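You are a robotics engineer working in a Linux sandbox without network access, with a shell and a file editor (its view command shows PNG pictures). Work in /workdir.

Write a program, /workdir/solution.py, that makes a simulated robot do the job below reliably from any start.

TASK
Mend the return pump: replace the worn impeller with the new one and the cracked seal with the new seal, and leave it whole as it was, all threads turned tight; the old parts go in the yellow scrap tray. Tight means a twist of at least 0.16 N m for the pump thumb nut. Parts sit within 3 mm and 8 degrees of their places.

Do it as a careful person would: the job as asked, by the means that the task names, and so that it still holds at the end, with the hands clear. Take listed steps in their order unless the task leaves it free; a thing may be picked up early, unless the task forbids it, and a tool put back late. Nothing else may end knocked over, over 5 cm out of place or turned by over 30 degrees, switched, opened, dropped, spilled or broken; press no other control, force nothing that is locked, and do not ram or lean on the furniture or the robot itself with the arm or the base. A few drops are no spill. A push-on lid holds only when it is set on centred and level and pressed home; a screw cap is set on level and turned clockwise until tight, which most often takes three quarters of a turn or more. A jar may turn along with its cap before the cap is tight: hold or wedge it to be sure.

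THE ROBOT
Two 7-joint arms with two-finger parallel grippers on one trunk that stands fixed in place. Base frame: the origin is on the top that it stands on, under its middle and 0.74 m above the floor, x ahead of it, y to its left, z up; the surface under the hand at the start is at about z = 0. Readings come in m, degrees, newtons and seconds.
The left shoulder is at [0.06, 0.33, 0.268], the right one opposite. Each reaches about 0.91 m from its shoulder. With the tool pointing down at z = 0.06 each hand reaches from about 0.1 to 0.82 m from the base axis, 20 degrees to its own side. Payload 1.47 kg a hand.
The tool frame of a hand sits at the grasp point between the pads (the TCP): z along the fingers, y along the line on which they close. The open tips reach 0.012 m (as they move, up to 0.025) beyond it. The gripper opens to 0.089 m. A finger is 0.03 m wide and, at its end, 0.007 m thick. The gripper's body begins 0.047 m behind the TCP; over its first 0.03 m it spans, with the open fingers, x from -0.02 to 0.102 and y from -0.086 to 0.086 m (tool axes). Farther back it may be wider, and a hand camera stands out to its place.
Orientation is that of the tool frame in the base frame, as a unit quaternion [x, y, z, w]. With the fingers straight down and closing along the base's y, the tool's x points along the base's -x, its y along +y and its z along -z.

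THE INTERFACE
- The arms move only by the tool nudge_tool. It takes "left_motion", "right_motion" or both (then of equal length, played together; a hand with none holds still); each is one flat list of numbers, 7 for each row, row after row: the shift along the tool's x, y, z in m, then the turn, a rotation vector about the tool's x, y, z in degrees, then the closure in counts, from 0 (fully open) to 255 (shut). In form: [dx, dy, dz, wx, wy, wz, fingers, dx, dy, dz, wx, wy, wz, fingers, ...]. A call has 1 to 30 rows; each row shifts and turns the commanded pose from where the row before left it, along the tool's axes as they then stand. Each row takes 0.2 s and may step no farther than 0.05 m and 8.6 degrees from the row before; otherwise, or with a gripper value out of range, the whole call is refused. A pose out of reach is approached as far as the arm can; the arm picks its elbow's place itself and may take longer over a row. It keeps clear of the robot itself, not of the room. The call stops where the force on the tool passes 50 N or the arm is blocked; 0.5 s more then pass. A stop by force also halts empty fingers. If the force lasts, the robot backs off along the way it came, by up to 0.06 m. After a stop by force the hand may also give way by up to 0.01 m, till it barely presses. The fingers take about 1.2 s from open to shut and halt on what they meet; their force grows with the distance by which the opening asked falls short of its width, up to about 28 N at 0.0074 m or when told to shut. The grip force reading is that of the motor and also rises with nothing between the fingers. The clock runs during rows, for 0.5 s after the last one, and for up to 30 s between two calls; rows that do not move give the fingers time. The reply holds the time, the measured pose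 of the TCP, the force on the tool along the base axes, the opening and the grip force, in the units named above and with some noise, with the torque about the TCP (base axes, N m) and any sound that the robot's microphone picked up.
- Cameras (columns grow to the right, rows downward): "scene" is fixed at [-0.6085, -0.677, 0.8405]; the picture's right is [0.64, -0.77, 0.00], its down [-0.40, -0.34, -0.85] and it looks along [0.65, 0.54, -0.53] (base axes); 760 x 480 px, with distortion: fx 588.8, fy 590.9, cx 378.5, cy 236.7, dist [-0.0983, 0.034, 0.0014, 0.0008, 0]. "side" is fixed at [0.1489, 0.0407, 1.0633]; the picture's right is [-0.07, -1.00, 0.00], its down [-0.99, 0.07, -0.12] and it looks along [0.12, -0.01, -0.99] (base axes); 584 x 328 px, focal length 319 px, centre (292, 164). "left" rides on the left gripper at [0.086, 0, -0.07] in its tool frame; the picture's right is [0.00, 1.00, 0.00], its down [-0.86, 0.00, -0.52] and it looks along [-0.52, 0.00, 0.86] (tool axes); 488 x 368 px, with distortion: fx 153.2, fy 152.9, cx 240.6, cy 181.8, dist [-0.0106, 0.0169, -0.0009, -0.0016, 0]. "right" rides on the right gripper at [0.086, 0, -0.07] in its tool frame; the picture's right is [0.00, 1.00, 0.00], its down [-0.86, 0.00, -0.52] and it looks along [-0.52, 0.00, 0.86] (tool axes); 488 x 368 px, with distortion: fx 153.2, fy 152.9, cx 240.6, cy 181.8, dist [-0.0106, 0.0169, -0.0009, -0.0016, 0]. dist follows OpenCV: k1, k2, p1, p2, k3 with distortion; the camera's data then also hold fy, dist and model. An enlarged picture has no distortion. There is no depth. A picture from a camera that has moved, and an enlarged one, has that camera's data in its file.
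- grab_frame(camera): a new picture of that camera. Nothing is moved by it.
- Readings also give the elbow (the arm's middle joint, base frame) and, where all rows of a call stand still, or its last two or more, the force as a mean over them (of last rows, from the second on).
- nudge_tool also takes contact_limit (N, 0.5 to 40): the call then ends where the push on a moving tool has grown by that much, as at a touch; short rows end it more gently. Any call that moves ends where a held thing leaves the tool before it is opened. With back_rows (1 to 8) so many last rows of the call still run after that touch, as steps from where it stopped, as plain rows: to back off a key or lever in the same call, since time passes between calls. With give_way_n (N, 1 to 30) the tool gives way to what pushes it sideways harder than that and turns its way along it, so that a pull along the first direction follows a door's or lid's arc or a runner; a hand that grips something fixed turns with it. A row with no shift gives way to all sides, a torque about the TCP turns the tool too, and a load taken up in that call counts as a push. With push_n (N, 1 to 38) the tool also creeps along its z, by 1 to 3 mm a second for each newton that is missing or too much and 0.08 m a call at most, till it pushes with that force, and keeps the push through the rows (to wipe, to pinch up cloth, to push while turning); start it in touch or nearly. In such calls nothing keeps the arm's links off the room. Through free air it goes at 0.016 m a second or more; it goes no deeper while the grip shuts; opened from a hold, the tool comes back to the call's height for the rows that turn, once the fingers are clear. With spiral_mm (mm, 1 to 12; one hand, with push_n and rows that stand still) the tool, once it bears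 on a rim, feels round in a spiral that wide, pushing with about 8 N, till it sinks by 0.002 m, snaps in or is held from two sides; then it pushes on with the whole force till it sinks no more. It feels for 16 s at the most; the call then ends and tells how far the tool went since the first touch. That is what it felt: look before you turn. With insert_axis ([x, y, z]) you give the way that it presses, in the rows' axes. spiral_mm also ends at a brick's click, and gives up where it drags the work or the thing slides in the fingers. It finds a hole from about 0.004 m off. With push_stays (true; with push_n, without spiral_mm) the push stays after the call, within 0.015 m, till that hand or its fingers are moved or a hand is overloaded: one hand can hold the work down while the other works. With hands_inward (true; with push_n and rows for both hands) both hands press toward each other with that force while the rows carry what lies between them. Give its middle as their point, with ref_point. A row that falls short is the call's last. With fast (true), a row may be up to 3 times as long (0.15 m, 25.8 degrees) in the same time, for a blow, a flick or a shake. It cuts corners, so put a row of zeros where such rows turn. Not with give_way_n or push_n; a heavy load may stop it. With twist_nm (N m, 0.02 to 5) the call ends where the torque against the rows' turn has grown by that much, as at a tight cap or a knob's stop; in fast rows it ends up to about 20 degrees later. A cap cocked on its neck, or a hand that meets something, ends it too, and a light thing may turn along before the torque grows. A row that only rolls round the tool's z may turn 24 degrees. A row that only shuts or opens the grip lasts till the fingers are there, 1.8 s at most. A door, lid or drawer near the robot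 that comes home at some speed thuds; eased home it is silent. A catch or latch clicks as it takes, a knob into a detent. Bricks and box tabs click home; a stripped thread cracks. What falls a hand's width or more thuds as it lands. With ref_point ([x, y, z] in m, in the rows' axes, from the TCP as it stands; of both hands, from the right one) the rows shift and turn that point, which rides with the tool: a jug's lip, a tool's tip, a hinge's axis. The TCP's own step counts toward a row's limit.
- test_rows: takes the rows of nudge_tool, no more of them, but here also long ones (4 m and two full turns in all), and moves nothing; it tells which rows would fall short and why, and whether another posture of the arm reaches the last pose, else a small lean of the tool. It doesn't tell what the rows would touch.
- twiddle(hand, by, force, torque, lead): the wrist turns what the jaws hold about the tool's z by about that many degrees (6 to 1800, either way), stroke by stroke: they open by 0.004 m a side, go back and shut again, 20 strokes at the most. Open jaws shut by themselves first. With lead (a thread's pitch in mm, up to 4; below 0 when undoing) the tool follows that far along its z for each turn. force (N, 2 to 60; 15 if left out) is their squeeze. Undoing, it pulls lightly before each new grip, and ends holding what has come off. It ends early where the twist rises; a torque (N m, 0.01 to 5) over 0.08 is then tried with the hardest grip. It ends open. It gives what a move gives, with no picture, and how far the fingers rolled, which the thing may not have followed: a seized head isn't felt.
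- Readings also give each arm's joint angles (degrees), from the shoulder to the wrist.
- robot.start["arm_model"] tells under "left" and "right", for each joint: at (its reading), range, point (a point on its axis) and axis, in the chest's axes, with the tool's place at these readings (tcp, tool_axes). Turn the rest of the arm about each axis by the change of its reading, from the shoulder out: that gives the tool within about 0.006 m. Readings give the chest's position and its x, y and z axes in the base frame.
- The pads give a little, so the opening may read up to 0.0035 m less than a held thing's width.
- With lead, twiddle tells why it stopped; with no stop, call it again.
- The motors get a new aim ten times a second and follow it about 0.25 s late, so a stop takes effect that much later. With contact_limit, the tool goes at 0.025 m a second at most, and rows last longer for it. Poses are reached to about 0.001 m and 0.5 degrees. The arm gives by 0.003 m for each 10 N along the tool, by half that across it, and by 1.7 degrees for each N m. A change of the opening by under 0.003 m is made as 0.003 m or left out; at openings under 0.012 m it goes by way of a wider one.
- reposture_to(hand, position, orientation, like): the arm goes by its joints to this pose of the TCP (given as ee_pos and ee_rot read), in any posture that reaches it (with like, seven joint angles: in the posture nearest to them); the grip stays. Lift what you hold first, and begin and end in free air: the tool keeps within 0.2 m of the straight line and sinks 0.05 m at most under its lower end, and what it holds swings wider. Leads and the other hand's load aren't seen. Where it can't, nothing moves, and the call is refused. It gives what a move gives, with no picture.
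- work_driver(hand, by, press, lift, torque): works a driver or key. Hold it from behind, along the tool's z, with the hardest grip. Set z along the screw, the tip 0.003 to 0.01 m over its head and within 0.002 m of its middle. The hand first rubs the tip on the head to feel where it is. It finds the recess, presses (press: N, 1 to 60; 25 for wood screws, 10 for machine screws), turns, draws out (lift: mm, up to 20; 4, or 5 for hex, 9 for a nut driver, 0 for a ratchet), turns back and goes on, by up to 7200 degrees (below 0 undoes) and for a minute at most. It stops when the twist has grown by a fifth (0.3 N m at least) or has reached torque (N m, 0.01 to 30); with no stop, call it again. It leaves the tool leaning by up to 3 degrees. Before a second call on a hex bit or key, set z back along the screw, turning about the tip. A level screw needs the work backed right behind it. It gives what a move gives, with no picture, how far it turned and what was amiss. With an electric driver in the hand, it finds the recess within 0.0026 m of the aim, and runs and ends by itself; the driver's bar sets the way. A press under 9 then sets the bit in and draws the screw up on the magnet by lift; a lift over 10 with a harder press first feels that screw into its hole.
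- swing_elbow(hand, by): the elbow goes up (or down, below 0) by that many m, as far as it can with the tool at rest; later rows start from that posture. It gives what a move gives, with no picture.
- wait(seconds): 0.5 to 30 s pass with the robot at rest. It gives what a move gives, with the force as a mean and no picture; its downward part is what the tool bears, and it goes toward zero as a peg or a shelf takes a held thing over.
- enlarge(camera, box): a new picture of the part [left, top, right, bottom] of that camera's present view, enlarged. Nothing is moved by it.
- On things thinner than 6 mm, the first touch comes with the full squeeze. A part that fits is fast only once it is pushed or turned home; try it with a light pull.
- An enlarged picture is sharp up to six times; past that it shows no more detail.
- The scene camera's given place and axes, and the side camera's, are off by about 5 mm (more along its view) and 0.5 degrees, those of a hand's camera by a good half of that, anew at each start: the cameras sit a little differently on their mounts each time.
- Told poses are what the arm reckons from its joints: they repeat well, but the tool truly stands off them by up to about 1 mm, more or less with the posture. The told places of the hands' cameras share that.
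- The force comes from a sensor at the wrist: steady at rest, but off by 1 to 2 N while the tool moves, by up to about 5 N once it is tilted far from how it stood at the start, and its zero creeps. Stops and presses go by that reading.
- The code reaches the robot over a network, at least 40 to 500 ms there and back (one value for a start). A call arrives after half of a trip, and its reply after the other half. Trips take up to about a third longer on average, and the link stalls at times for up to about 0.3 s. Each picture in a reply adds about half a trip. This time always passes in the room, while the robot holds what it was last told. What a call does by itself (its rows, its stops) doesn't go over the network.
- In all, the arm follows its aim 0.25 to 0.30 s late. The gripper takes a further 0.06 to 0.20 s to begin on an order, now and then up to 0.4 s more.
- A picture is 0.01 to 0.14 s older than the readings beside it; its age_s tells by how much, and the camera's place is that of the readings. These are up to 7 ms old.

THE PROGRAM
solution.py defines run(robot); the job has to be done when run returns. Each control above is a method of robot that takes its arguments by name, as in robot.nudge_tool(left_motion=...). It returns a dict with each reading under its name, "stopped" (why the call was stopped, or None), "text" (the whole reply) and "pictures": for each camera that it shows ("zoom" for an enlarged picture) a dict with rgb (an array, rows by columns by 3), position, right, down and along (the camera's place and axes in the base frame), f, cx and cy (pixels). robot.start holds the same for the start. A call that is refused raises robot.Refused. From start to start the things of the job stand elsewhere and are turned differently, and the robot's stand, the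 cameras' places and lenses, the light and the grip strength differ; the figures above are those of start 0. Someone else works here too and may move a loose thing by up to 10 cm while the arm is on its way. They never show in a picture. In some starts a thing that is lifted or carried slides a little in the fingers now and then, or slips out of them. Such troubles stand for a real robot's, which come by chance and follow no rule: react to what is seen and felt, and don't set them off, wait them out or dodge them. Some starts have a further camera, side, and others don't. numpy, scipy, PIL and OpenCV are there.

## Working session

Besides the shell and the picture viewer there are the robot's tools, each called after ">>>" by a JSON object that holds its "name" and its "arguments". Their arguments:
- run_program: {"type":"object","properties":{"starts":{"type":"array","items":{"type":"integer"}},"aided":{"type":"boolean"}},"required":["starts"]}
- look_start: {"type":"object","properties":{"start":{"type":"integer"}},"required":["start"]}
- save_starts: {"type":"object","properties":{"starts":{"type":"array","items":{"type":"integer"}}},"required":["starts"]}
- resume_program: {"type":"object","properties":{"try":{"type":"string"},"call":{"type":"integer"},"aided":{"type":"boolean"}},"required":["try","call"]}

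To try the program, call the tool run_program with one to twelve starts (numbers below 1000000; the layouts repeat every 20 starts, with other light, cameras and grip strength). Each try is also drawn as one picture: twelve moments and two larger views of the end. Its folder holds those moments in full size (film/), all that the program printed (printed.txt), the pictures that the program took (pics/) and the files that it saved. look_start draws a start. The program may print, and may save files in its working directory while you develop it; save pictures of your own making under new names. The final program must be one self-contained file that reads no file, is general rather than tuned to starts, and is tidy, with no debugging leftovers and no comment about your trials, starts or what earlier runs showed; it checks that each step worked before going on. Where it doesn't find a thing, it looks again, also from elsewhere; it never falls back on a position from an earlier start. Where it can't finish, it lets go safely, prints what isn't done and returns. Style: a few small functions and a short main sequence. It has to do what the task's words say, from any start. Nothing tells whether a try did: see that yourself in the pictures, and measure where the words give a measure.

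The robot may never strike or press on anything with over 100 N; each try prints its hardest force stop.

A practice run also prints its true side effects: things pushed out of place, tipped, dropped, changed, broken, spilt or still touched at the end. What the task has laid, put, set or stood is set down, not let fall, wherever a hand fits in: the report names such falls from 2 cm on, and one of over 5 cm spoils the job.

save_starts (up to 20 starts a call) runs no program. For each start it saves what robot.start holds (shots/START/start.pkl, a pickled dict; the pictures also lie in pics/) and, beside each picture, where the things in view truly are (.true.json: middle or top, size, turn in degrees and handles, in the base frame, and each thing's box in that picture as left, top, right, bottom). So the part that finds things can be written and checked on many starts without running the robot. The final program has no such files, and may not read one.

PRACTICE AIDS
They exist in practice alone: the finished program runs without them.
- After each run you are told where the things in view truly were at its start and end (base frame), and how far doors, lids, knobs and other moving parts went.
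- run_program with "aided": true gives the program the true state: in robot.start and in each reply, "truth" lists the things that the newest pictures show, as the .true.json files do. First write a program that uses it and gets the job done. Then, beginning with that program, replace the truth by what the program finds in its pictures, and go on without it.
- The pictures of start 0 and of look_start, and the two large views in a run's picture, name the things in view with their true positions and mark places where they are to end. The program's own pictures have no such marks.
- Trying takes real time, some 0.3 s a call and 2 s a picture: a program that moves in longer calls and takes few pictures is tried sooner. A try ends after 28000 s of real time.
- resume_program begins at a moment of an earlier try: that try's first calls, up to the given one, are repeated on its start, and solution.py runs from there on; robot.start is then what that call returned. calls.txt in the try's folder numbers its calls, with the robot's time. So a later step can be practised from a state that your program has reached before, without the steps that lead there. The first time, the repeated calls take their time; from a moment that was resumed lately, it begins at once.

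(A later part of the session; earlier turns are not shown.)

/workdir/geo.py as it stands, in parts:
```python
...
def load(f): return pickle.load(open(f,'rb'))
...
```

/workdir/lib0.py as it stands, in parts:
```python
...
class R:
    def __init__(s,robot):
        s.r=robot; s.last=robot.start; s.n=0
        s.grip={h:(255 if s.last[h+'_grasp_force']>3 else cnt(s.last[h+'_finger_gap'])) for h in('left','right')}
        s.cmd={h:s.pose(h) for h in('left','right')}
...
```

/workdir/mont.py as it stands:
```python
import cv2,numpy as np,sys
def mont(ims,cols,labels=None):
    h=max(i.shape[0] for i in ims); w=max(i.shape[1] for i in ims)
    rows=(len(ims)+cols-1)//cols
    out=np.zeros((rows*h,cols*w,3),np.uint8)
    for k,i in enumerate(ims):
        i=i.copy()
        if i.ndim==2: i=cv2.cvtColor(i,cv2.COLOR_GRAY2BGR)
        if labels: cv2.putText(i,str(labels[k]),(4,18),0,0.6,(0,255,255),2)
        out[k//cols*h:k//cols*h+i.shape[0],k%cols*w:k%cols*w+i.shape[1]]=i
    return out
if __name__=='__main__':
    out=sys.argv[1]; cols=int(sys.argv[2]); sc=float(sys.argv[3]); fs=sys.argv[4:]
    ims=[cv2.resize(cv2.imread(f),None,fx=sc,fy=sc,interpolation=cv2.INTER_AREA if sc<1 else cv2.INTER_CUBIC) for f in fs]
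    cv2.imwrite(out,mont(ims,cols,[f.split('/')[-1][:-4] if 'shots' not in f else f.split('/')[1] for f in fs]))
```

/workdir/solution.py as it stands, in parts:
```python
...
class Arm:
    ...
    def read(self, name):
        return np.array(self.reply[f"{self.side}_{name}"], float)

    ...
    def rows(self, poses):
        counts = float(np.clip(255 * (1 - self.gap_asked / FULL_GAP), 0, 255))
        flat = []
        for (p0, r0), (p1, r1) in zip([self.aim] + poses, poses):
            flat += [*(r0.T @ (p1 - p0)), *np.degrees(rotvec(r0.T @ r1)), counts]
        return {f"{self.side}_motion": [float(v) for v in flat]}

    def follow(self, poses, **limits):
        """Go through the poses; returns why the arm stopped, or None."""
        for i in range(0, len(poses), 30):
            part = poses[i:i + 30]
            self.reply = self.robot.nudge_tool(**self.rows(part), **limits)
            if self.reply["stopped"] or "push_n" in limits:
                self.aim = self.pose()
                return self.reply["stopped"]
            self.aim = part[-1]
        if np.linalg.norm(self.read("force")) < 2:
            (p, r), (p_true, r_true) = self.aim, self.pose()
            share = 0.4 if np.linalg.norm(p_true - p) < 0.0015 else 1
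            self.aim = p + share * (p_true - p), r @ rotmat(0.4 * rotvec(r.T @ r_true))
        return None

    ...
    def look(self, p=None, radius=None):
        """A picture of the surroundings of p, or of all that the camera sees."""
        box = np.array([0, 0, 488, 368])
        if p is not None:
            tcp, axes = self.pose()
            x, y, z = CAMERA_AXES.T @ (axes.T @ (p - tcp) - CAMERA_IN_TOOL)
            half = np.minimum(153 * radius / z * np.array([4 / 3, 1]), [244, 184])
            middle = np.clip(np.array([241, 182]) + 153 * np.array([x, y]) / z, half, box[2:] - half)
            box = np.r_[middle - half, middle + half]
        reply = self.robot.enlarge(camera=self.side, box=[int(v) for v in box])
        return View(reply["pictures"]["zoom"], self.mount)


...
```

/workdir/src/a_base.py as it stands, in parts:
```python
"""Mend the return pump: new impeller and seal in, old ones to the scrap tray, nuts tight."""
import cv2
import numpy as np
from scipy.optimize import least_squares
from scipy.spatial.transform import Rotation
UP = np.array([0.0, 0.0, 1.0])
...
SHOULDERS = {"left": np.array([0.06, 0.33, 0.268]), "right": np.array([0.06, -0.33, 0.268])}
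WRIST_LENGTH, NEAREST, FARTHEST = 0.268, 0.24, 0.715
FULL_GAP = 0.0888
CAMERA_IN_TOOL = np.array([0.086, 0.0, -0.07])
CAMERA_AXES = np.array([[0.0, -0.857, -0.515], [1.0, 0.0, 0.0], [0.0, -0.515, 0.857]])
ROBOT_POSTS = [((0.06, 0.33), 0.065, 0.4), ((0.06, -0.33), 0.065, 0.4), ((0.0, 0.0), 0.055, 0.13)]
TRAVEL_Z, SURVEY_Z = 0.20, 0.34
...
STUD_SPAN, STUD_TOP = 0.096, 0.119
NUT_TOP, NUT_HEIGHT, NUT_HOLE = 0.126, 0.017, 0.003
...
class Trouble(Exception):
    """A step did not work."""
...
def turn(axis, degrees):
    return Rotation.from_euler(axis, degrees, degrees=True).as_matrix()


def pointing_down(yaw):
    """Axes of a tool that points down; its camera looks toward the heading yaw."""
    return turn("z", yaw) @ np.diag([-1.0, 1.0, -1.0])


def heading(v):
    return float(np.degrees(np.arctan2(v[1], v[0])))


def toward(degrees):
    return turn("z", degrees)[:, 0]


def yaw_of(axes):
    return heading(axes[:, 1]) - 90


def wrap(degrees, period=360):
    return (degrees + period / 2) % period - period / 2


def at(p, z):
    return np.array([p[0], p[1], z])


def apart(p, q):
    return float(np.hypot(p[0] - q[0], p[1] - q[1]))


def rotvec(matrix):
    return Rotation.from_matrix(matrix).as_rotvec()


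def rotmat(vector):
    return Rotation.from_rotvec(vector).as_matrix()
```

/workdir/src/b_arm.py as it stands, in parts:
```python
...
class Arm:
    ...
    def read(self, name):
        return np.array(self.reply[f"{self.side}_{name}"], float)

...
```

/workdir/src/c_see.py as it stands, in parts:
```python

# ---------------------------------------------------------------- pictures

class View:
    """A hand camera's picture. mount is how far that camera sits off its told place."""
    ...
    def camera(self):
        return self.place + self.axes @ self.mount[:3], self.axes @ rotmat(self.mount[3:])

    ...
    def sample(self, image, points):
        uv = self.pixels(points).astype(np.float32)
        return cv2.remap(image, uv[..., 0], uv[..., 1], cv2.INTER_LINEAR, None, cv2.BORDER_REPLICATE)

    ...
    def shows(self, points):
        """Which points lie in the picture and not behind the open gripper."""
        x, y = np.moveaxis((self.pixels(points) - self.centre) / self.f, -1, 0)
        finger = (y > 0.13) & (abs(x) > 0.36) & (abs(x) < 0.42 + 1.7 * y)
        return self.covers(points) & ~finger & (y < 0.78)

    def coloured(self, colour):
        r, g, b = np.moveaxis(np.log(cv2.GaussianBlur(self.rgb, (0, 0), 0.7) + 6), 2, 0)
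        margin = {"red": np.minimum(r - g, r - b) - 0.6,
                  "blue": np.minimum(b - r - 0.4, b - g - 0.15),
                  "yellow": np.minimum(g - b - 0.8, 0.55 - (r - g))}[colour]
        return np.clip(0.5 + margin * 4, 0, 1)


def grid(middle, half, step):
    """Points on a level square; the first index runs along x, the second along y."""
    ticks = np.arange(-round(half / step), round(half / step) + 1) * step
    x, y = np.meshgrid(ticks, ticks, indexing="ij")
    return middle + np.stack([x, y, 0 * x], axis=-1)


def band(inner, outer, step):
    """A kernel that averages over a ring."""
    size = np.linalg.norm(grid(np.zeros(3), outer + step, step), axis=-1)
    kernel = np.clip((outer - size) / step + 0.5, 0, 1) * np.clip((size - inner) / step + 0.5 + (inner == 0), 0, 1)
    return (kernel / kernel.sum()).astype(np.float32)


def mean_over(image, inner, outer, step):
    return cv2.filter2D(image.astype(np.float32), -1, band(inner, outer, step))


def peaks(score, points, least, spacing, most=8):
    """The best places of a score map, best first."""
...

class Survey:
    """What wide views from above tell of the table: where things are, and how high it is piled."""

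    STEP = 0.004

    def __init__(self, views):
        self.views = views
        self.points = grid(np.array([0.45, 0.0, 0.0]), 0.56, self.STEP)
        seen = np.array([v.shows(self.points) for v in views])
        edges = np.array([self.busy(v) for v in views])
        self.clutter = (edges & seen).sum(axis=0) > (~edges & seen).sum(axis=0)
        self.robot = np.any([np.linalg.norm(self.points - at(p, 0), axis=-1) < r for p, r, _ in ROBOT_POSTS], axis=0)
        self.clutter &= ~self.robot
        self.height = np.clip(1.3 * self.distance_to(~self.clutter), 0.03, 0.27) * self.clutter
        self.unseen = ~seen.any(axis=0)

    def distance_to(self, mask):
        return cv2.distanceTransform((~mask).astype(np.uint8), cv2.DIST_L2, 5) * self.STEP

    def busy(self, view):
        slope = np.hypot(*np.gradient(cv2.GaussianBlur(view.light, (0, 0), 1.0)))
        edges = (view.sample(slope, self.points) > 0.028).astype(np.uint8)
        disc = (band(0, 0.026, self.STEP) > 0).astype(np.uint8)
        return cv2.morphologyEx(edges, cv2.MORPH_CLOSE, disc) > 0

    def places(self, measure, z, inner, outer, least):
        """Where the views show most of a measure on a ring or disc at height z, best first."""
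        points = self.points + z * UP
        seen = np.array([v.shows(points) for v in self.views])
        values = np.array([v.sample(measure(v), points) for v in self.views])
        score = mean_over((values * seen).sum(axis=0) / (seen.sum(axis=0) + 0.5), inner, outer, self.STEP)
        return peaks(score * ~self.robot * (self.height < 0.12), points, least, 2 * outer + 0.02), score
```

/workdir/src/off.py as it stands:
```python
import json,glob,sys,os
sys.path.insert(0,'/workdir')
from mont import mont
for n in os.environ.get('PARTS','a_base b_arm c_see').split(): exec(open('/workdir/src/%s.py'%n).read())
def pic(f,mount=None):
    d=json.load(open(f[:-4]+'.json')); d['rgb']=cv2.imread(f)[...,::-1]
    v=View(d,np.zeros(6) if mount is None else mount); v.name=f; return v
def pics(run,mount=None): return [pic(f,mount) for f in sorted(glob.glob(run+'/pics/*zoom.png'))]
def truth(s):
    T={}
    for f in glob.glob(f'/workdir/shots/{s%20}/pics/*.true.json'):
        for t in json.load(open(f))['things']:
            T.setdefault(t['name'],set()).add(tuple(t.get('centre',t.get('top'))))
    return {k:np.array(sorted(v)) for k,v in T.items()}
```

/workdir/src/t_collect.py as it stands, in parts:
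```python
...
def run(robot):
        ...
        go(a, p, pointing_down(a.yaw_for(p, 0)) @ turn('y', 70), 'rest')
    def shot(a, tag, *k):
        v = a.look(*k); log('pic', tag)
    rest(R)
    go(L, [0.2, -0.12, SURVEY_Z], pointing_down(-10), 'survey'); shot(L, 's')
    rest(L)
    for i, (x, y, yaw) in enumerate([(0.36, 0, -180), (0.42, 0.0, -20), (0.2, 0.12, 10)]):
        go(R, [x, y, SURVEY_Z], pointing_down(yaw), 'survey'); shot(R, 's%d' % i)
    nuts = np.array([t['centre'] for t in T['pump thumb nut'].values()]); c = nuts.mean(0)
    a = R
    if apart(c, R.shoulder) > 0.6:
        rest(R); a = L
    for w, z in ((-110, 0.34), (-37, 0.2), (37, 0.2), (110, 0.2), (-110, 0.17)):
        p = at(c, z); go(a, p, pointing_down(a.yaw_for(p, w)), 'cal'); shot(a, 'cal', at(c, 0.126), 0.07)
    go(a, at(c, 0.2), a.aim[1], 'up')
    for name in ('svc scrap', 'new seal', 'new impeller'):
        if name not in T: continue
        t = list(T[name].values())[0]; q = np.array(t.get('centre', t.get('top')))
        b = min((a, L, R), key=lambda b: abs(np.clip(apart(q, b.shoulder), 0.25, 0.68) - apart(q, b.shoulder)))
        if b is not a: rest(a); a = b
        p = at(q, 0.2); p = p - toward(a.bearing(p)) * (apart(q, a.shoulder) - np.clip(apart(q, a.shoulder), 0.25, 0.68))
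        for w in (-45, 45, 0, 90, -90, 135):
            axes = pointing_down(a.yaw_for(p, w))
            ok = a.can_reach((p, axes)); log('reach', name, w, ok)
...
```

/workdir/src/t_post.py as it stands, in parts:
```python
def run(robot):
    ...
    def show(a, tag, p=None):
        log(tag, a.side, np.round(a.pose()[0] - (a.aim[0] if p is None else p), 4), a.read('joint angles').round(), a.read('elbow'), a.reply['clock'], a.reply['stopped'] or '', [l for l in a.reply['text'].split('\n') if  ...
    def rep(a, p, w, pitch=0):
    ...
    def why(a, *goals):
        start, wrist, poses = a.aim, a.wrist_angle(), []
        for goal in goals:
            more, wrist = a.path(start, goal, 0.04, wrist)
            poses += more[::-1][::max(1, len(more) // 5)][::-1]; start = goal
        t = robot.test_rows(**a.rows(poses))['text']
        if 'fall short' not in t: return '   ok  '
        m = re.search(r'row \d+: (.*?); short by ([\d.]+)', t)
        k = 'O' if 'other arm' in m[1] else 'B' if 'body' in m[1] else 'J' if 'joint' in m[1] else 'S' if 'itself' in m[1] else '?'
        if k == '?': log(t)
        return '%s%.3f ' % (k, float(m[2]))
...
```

```bash
cd /workdir; python3 - <<'E'
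s=open('src/c_see.py').read()
s=s[:s.index('class Survey')]+'''class Survey:
    """What wide views from above tell of the table: where things are and where it is free."""

    STEP = 0.004

    def __init__(self, views):
        self.views = views
        self.points = grid(np.array([0.45, 0.0, 0.0]), 0.56, self.STEP)
        seen = np.array([v.shows(self.points) for v in views])
        edges = np.array([self.busy(v) for v in views])
        self.robot = self.near([(p, radius) for p, radius, _ in ROBOT_POSTS])
        self.clutter = ((edges & seen).sum(axis=0) > (~edges & seen).sum(axis=0)) & ~self.robot
        self.room = self.distance_to(self.clutter | self.robot | ~seen.any(axis=0))

    def near(self, discs):
        return np.any([np.linalg.norm(self.points - at(p, 0), axis=-1) < radius for p, radius in discs], axis=0)

    def distance_to(self, mask):
        return cv2.distanceTransform((~mask).astype(np.uint8), cv2.DIST_L2, 5) * self.STEP

    def closed(self, mask, radius):
        disc = (band(0, radius, self.STEP) > 0).astype(np.uint8)
        return cv2.morphologyEx(mask.astype(np.uint8), cv2.MORPH_CLOSE, disc) > 0

    def busy(self, view):
        slope = np.hypot(*np.gradient(cv2.GaussianBlur(view.light, (0, 0), 1.0)))
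        return self.closed(view.sample(slope, self.points) > 0.028, 0.026)

    def heights(self, known):
        """A bound on the height of the clutter outside the known discs: wide things may be tall."""
        return np.minimum(1.3 * self.distance_to(~self.closed(self.clutter & ~self.near(known), 0.04)), 0.27)

    def value_at(self, image, points):
        cells = np.clip(np.round((points - self.points[0, 0]) / self.STEP).astype(int), 0, len(image) - 1)
        return image[cells[..., 0], cells[..., 1]]

    def merged(self, measure, z):
        """The mean of a measure over the views, on the level z."""
        points = self.points + z * UP
        seen = np.array([v.shows(points) for v in self.views])
        values = np.array([v.sample(measure(v), points) for v in self.views])
        return (values * seen).sum(axis=0) / (seen.sum(axis=0) + 0.5)

    def patches(self, colour, z, inner, outer, least):
        """Where a ring or disc at height z has this colour, best first."""
        score = mean_over(self.merged(lambda v: v.coloured(colour), z), inner, outer, self.STEP)
        return peaks(score * ~self.robot, self.points + z * UP, least, 2 * outer + 0.02, 3)

    def pumps(self):
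        """Places with two light nuts to either side of something dark, best first."""
        light = self.merged(lambda v: v.light - np.median(v.light[:200]), NUT_TOP)
        spot, cells = mean_over(light, 0, 0.012, self.STEP), np.moveaxis(np.indices(light.shape), 0, -1)
        nut = spot - mean_over(light, 0.016, 0.024, self.STEP)
        shifts = [toward(angle)[:2] * STUD_SPAN / 2 / self.STEP for angle in range(0, 180, 5)]
        pair = np.max([np.minimum(*[map_coordinates(nut, np.moveaxis(cells + sign * shift, -1, 0), order=1)
                                    for sign in (1, -1)]) for shift in shifts], axis=0)
        score = np.minimum(pair, -mean_over(light, 0, 0.024, self.STEP))
        return peaks(score * ~self.robot, self.points + NUT_TOP * UP, 0.03, 0.06, 5), score
'''
open('src/c_see.py','w').write(s)
s=open('src/a_base.py').read()
s=s.replace("from scipy.optimize","from scipy.ndimage import map_coordinates\nfrom scipy.optimize")
open('src/a_base.py','w').write(s)
E
cat > /tmp/t2.py <<'E'
exec(open('/workdir/src/off.py').read())
import time
ims=[]
for s in [0,1,2,3,5,6,7,8,9,13,33]:
    V=pics(f'/workdir/runs/022_start{s}')[:4]; T=truth(s); t=time.time()
    S=Survey(V); out='%2d'%s; tr=T['pump thumb nut'].mean(0)
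    P,sc=S.pumps()
    out+=' '.join(' %.0f(%.2f)'%(1e3*apart(p,tr),S.value_at(sc,p)) for p in P)
    for nm,k in (('new seal',('red',0.02,0.02,0.028,0.08)),('new impeller',('blue',0.04,0,0.018,0.1)),('svc scrap',('yellow',0.015,0,0.08,0.2))):
        out+=' | '+' '.join('%.0f'%(1e3*apart(p,T[nm][0])) for p in S.patches(*k))
    H=S.heights([(tr,0.11),(T['svc scrap'][0],0.12),(T['new impeller'][0],0.05),(T['new seal'][0],0.14)])
    print(out,'%.1fs'%(time.time()-t))
    im=np.dstack([np.clip(S.room*2000,0,160),S.clutter*60,H*900])
    ims.append(im.astype(np.uint8)[::-1,::-1])
cv2.imwrite('v/a.png',cv2.resize(mont(ims,4),None,fx=1.2,fy=1.2))
E
python3 /tmp/t2.py; python3 - <<'E'
import pickle,numpy as np
for s in range(20):
    d=pickle.load(open(f'/workdir/shots/{s}/start.pkl','rb')); print(s,np.round(d['left_ee_pos'],2),np.round(d['right_ee_pos'],2),end=' ; ')
E
```

```text
 0 2(0.44)  582(0.25)  571(0.20)  446(0.20)  467(0.18) | 2 786 | 2 | 4 0.5s
 1 2(0.44)  616(0.23)  528(0.22)  381(0.22)  436(0.20) | 3 | 2 607 582 | 6 0.5s
 2 4(0.37)  67(0.30)  363(0.17)  561(0.17)  623(0.17) | 4 595 | 6 760 | 1 0.6s
 3 2(0.47)  619(0.27)  533(0.22)  463(0.21)  468(0.20) | 1 | 1 687 580 | 5 0.6s
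 5 2(0.33)  496(0.20)  603(0.20)  360(0.19)  590(0.16) | 1 | 2 780 506 | 4 0.5s
 6 4(0.32)  400(0.18)  492(0.17)  447(0.16)  530(0.15) | 8 | 6 | 3 0.5s
 7 2(0.44)  615(0.25)  382(0.24)  483(0.18)  296(0.18) | 2 | 2 666 | 1 0.6s
 8 4(0.33)  485(0.24)  728(0.23)  684(0.21)  705(0.19) | 8 459 526 | 6 444 373 | 4 0.6s
 9 3(0.39)  633(0.21)  313(0.18)  282(0.16)  634(0.16) | 0 | 3 771 | 7 0.5s
13 12(0.42)  641(0.30)  483(0.21)  256(0.19)  602(0.18) | 1 | 8 | 9 0.5s
33 4(0.44)  645(0.26)  286(0.22)  568(0.21)  262(0.19) | 3 | 8 | 10 0.6s
0 [0.45 0.08 0.37] [ 0.36 -0.29  0.34] ; 1 [0.37 0.28 0.36] [ 0.39 -0.07  0.35] ; 2 [0.46 0.01 0.34] [ 0.4  -0.41  0.37] ; 3 [0.39 0.24 0.34] [ 0.38 -0.08  0.35] ; 4 [0.44 0.43 0.32] [ 0.46 -0.02  0.39] ; 5 [0.39 0.4  0.31] [ 0.32 -0.04  0.38] ; 6 [ 0.39 -0.03  0.33] [ 0.4  -0.44  0.38] ; 7 [0.4  0.23 0.31] [ 0.37 -0.12  0.37] ; 8 [ 0.46 -0.01  0.37] [ 0.34 -0.43  0.36] ; 9 [0.43 0.36 0.3 ] [ 0.38 -0.08  0.32] ; 10 [0.38 0.11 0.33] [ 0.43 -0.26  0.39] ; 11 [0.36 0.16 0.35] [ 0.36 -0.16  0.36] ; 12 [ 0.32 -0.03  0.41] [ 0.34 -0.31  0.36] ; 13 [0.36 0.15 0.34] [ 0.38 -0.1   0.39] ; 14 [0.34 0.2  0.39] [ 0.43 -0.33  0.36] ; 15 [0.4  0.46 0.35] [0.46 0.04 0.34] ; 16 [0.39 0.25 0.37] [ 0.37 -0.12  0.32] ; 17 [0.34 0.2  0.37] [ 0.37 -0.13  0.38] ; 18 [0.38 0.26 0.32] [ 0.38 -0.08  0.33] ; 19 [0.38 0.11 0.31] [ 0.36 -0.29  0.36] ; 
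```

View /workdir/v/a.png

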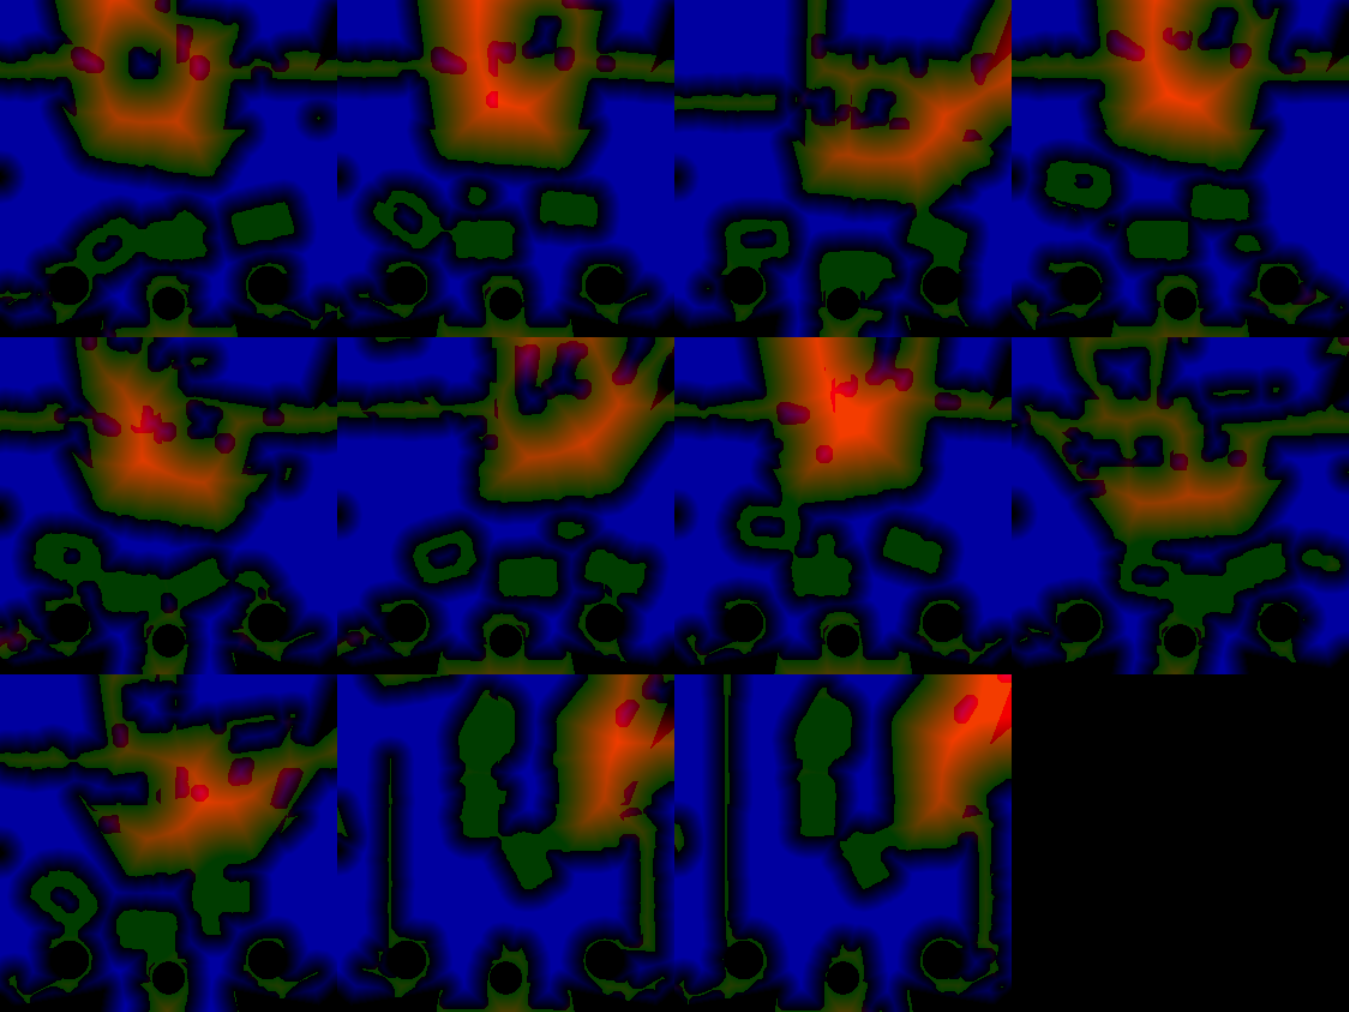

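```bash
cd /workdir; sed -i 's/0.03, 0.06, 5), score/0.1, 0.06, 5)/' src/c_see.py
cat > src/b_arm.py <<'E'


# ---------------------------------------------------------------- one arm

class Arm:
    """One arm with its gripper and camera. A pose is a pair: the TCP and the tool's axes."""

    def __init__(self, robot, side):
        self.robot, self.side, self.shoulder = robot, side, SHOULDERS[side]
        self.sign = 1 if side == "right" else -1
        self.reply = robot.start
        self.aim, self.gap_asked = self.pose(), FULL_GAP
        self.mount, self.studs, self.resting = np.zeros(6), None, False

    def read(self, name):
        return np.array(self.reply[f"{self.side}_{name}"], float)

    def pose(self):
        return self.read("ee_pos"), Rotation.from_quat(self.read("ee_rot")).as_matrix()

    def gap(self):
        return float(self.read("finger_gap"))

    def bearing(self, p):
        return heading(p - self.shoulder)

    def wrist_of(self, pose):
        """Where the wrist stands from the shoulder, and its roll: 0 with the camera outward."""
        wrist = pose[0] - WRIST_LENGTH * pose[1][:, 2] - self.shoulder
        return wrist, wrap(heading(wrist) + 180 - yaw_of(pose[1]))

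    def upright(self, p, roll=0):
        return np.array(p, float), pointing_down(self.bearing(p) + 180 - roll)

    def over(self, pose, z=TRAVEL_Z, nearest=NEAREST):
        """The pose taken to height z, and shifted into reach if it has to be."""
        p, axes = at(pose[0], z), pose[1]
        wrist = self.wrist_of((p, axes))[0]
        radius = np.hypot(*wrist[:2])
        wanted = np.clip(radius, nearest, np.sqrt((FARTHEST - 0.01) ** 2 - wrist[2] ** 2))
        return p + toward(heading(wrist)) * (wanted - radius), axes

    def strain(self, pose):
        """0 for a pose that is easy on the arm, rising to infinity at its limits."""
        wrist, roll = self.wrist_of(pose)
        excess = np.array([(0.36 - np.hypot(*wrist[:2])) / (0.36 - NEAREST),
                           (np.linalg.norm(wrist) - 0.6) / (FARTHEST - 0.6), (abs(roll) - 30) / 115])
        return np.inf if excess.max() > 1 else float(np.sum(np.maximum(excess, 0) ** 2))

    def path(self, goals, step):
        """Poses through the goals, round the arm's own base and within the wrist's range."""
        poses, roll = [], self.sign * self.read("joint angles")[6]
        for (p0, r0), (p1, r1) in zip([self.aim] + goals, goals):
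            spin = wrap(yaw_of(r1) - yaw_of(r0))
            roll += wrap(self.bearing(p1) - self.bearing(p0)) - spin
            if abs(roll) > 195:
                spin, roll = spin + 360 * np.sign(roll), roll - 360 * np.sign(roll)
            tilt = rotvec(r0.T @ turn("z", -spin) @ r1)
            least = min(0.28, apart(p0, self.shoulder), apart(p1, self.shoulder))
            line = [p + toward(self.bearing(p)) * max(0, least - apart(p, self.shoulder))
                    for p in np.linspace(p0, p1, 41)]
            length = np.r_[0, np.cumsum(np.linalg.norm(np.diff(line, axis=0), axis=1) + 1e-9)]
            count = max(length[-1] / step, (abs(spin) + np.degrees(np.linalg.norm(tilt))) / 8.3, 1)
            poses.append([(np.array([np.interp(t * length[-1], length, c) for c in np.transpose(line)]),
                           turn("z", t * spin) @ r0 @ rotmat(t * tilt))
                          for t in np.linspace(0, 1, int(np.ceil(count)) + 1)[1:]])
        return poses

    def rows(self, poses, gap=None):
        counts = np.clip(255 * (1 - (self.gap_asked if gap is None else gap) / FULL_GAP), 0, 255)
        flat = []
        for (p0, r0), (p1, r1) in zip([self.aim] + poses, poses):
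            flat += [*(r0.T @ (p1 - p0)), *np.degrees(rotvec(r0.T @ r1)), counts]
        return {f"{self.side}_motion": [float(v) for v in flat]}

    def can_reach(self, goals, gap=None):
        poses = [pose for leg in self.path(goals, 0.04) for pose in leg[::-max(3, len(leg) // 4)][::-1]]
        try:
            return "fall short" not in self.robot.test_rows(**self.rows(poses, gap))["text"]
        except self.robot.Refused:
            return False

    def follow(self, poses, **limits):
        """Go through the poses; returns why the arm stopped, or None."""
        for i in range(0, len(poses), 30):
            part = poses[i:i + 30]
            self.reply = self.robot.nudge_tool(**self.rows(part), **limits)
            if self.reply["stopped"] or "push_n" in limits:
                self.aim = self.pose()
                return self.reply["stopped"]
            self.aim = part[-1]
        if np.linalg.norm(self.read("force")) < 2.5:
            (p, r), (p_true, r_true) = self.aim, self.pose()
            share = 0.4 if np.linalg.norm(p_true - p) < 0.0015 else 1
            self.aim = p + share * (p_true - p), r @ rotmat(share * rotvec(r.T @ r_true))
        return None

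    def go(self, pose, step=0.04):
        """Move through free air."""
        stopped = self.follow(self.path([pose], step)[0])
        if stopped or np.linalg.norm(self.pose()[0] - pose[0]) > 0.012:
            raise Trouble(f"the {self.side} arm did not get through: {stopped or 'it fell short'}")

    def settle(self, pose):
        """Move through free air, to a fraction of a millimetre."""
        for _ in range(3):
            self.go(pose)
            if apart(self.pose()[0], pose[0]) < 0.0005:
                break

    def touch(self, pose, force=3, step=0.003):
        """Move toward the pose until something is felt; returns the height then left over it."""
        self.follow(self.path([pose], step)[0], contact_limit=force)
        return self.pose()[0][2] - pose[0][2]

    def rise(self, z=TRAVEL_Z):
        """Straight up out of the work, then on to the height z."""
        if self.aim[0][2] < 0.12:
            self.go(raised(self.aim, 0.05), 0.015)
        if self.aim[0][2] < z - 0.005:
            self.go(self.over(self.aim, z, 0), 0.02)

    def jump(self, pose):
        """Go by the joints to a pose high in free air, with the elbow up; returns whether it could."""
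        wrist, roll = self.wrist_of(pose)
        try:
            self.reply = self.robot.reposture_to(
                hand=self.side, position=pose[0].tolist(), orientation=Rotation.from_matrix(pose[1]).as_quat().tolist(),
                like=[self.sign * heading(wrist), 0, 0, 100, 0, 80, self.sign * roll])
        except self.robot.Refused:
            return False
        self.aim, self.resting = self.pose(), False
        return not self.reply["stopped"]

    def rest(self):
        """Stand the arm up, out of the other one's way."""
        if not self.resting:
            self.rise(SURVEY_Z - 0.04)
            p, axes = self.upright(at(self.shoulder + 0.48 * toward(25 * self.sign), 0.85))
            self.resting = self.jump((p, axes @ turn("y", 70)))

    def fingers(self, gap):
        self.gap_asked = gap
        self.follow([self.aim])
        return self.gap()

    def twiddle(self, degrees, **limits):
        """Turn a nut along its thread with the hardest grip; returns what the robot tells of it."""
        self.reply = self.robot.twiddle(hand=self.side, by=degrees, force=60, lead=float(np.sign(degrees)), **limits)
        self.aim, self.gap_asked = self.pose(), 0 if self.read("grasp_force") > 5 else self.gap()
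        return self.reply["text"]

    def look(self, p=None, radius=None):
        """A picture of the surroundings of p, or of all that the camera sees."""
        box = np.array([0, 0, 488, 368])
        if p is not None:
            tcp, axes = self.pose()
            x, y, z = CAMERA_AXES.T @ (axes.T @ (p - tcp) - CAMERA_IN_TOOL)
            half = np.minimum(153 * radius / max(z, 0.01) * np.array([4 / 3, 1]), [244, 184])
            middle = np.clip(np.array([241, 182]) + 153 * np.array([x, y]) / z, half, box[2:] - half)
            box = np.r_[middle - half, middle + half]
        reply = self.robot.enlarge(camera=self.side, box=[int(v) for v in box])
        return View(reply["pictures"]["zoom"], self.mount)
E
python3 - <<'E'
s=open('/workdir/src/a_base.py').read()
s=s.replace('''def apart(p, q):''','''def raised(pose, by):
    return pose[0] + by * UP, pose[1]


def placed(pose, hold):
    """The tool's pose for a part in this pose that is held that way."""
    return pose[0] + pose[1] @ hold[0], pose[1] @ hold[1]


def apart(p, q):''')
open('/workdir/src/a_base.py','w').write(s)
E
grep -n "fall short" -m2 -r runs/021_start3/log.txt runs/020_start0/log.txt | cut -c1-400; cat runs/022_start1/printed.txt | head -20 | cut -c1-300; grep -n "stopped\|rolled" runs/018_start0/log.txt | cut -c1-400 | head
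```

```text
21:roll 230 r [0.2101, -0.0785, 0.1392] yaw -129 F [-1.5, 0.0, 0.5] M [-0.04, -0.11, -0.03] gap 0.0249 27.3 q [40, -29, 19, 158, 13, 51, -2] t 512.1 ["right joints allow a turn about the tool's z of: [220.0, -230.0]", 'stopped in row 7 (right hand): the torque grew by the amount asked; the commanded pose is now the measured one']
```

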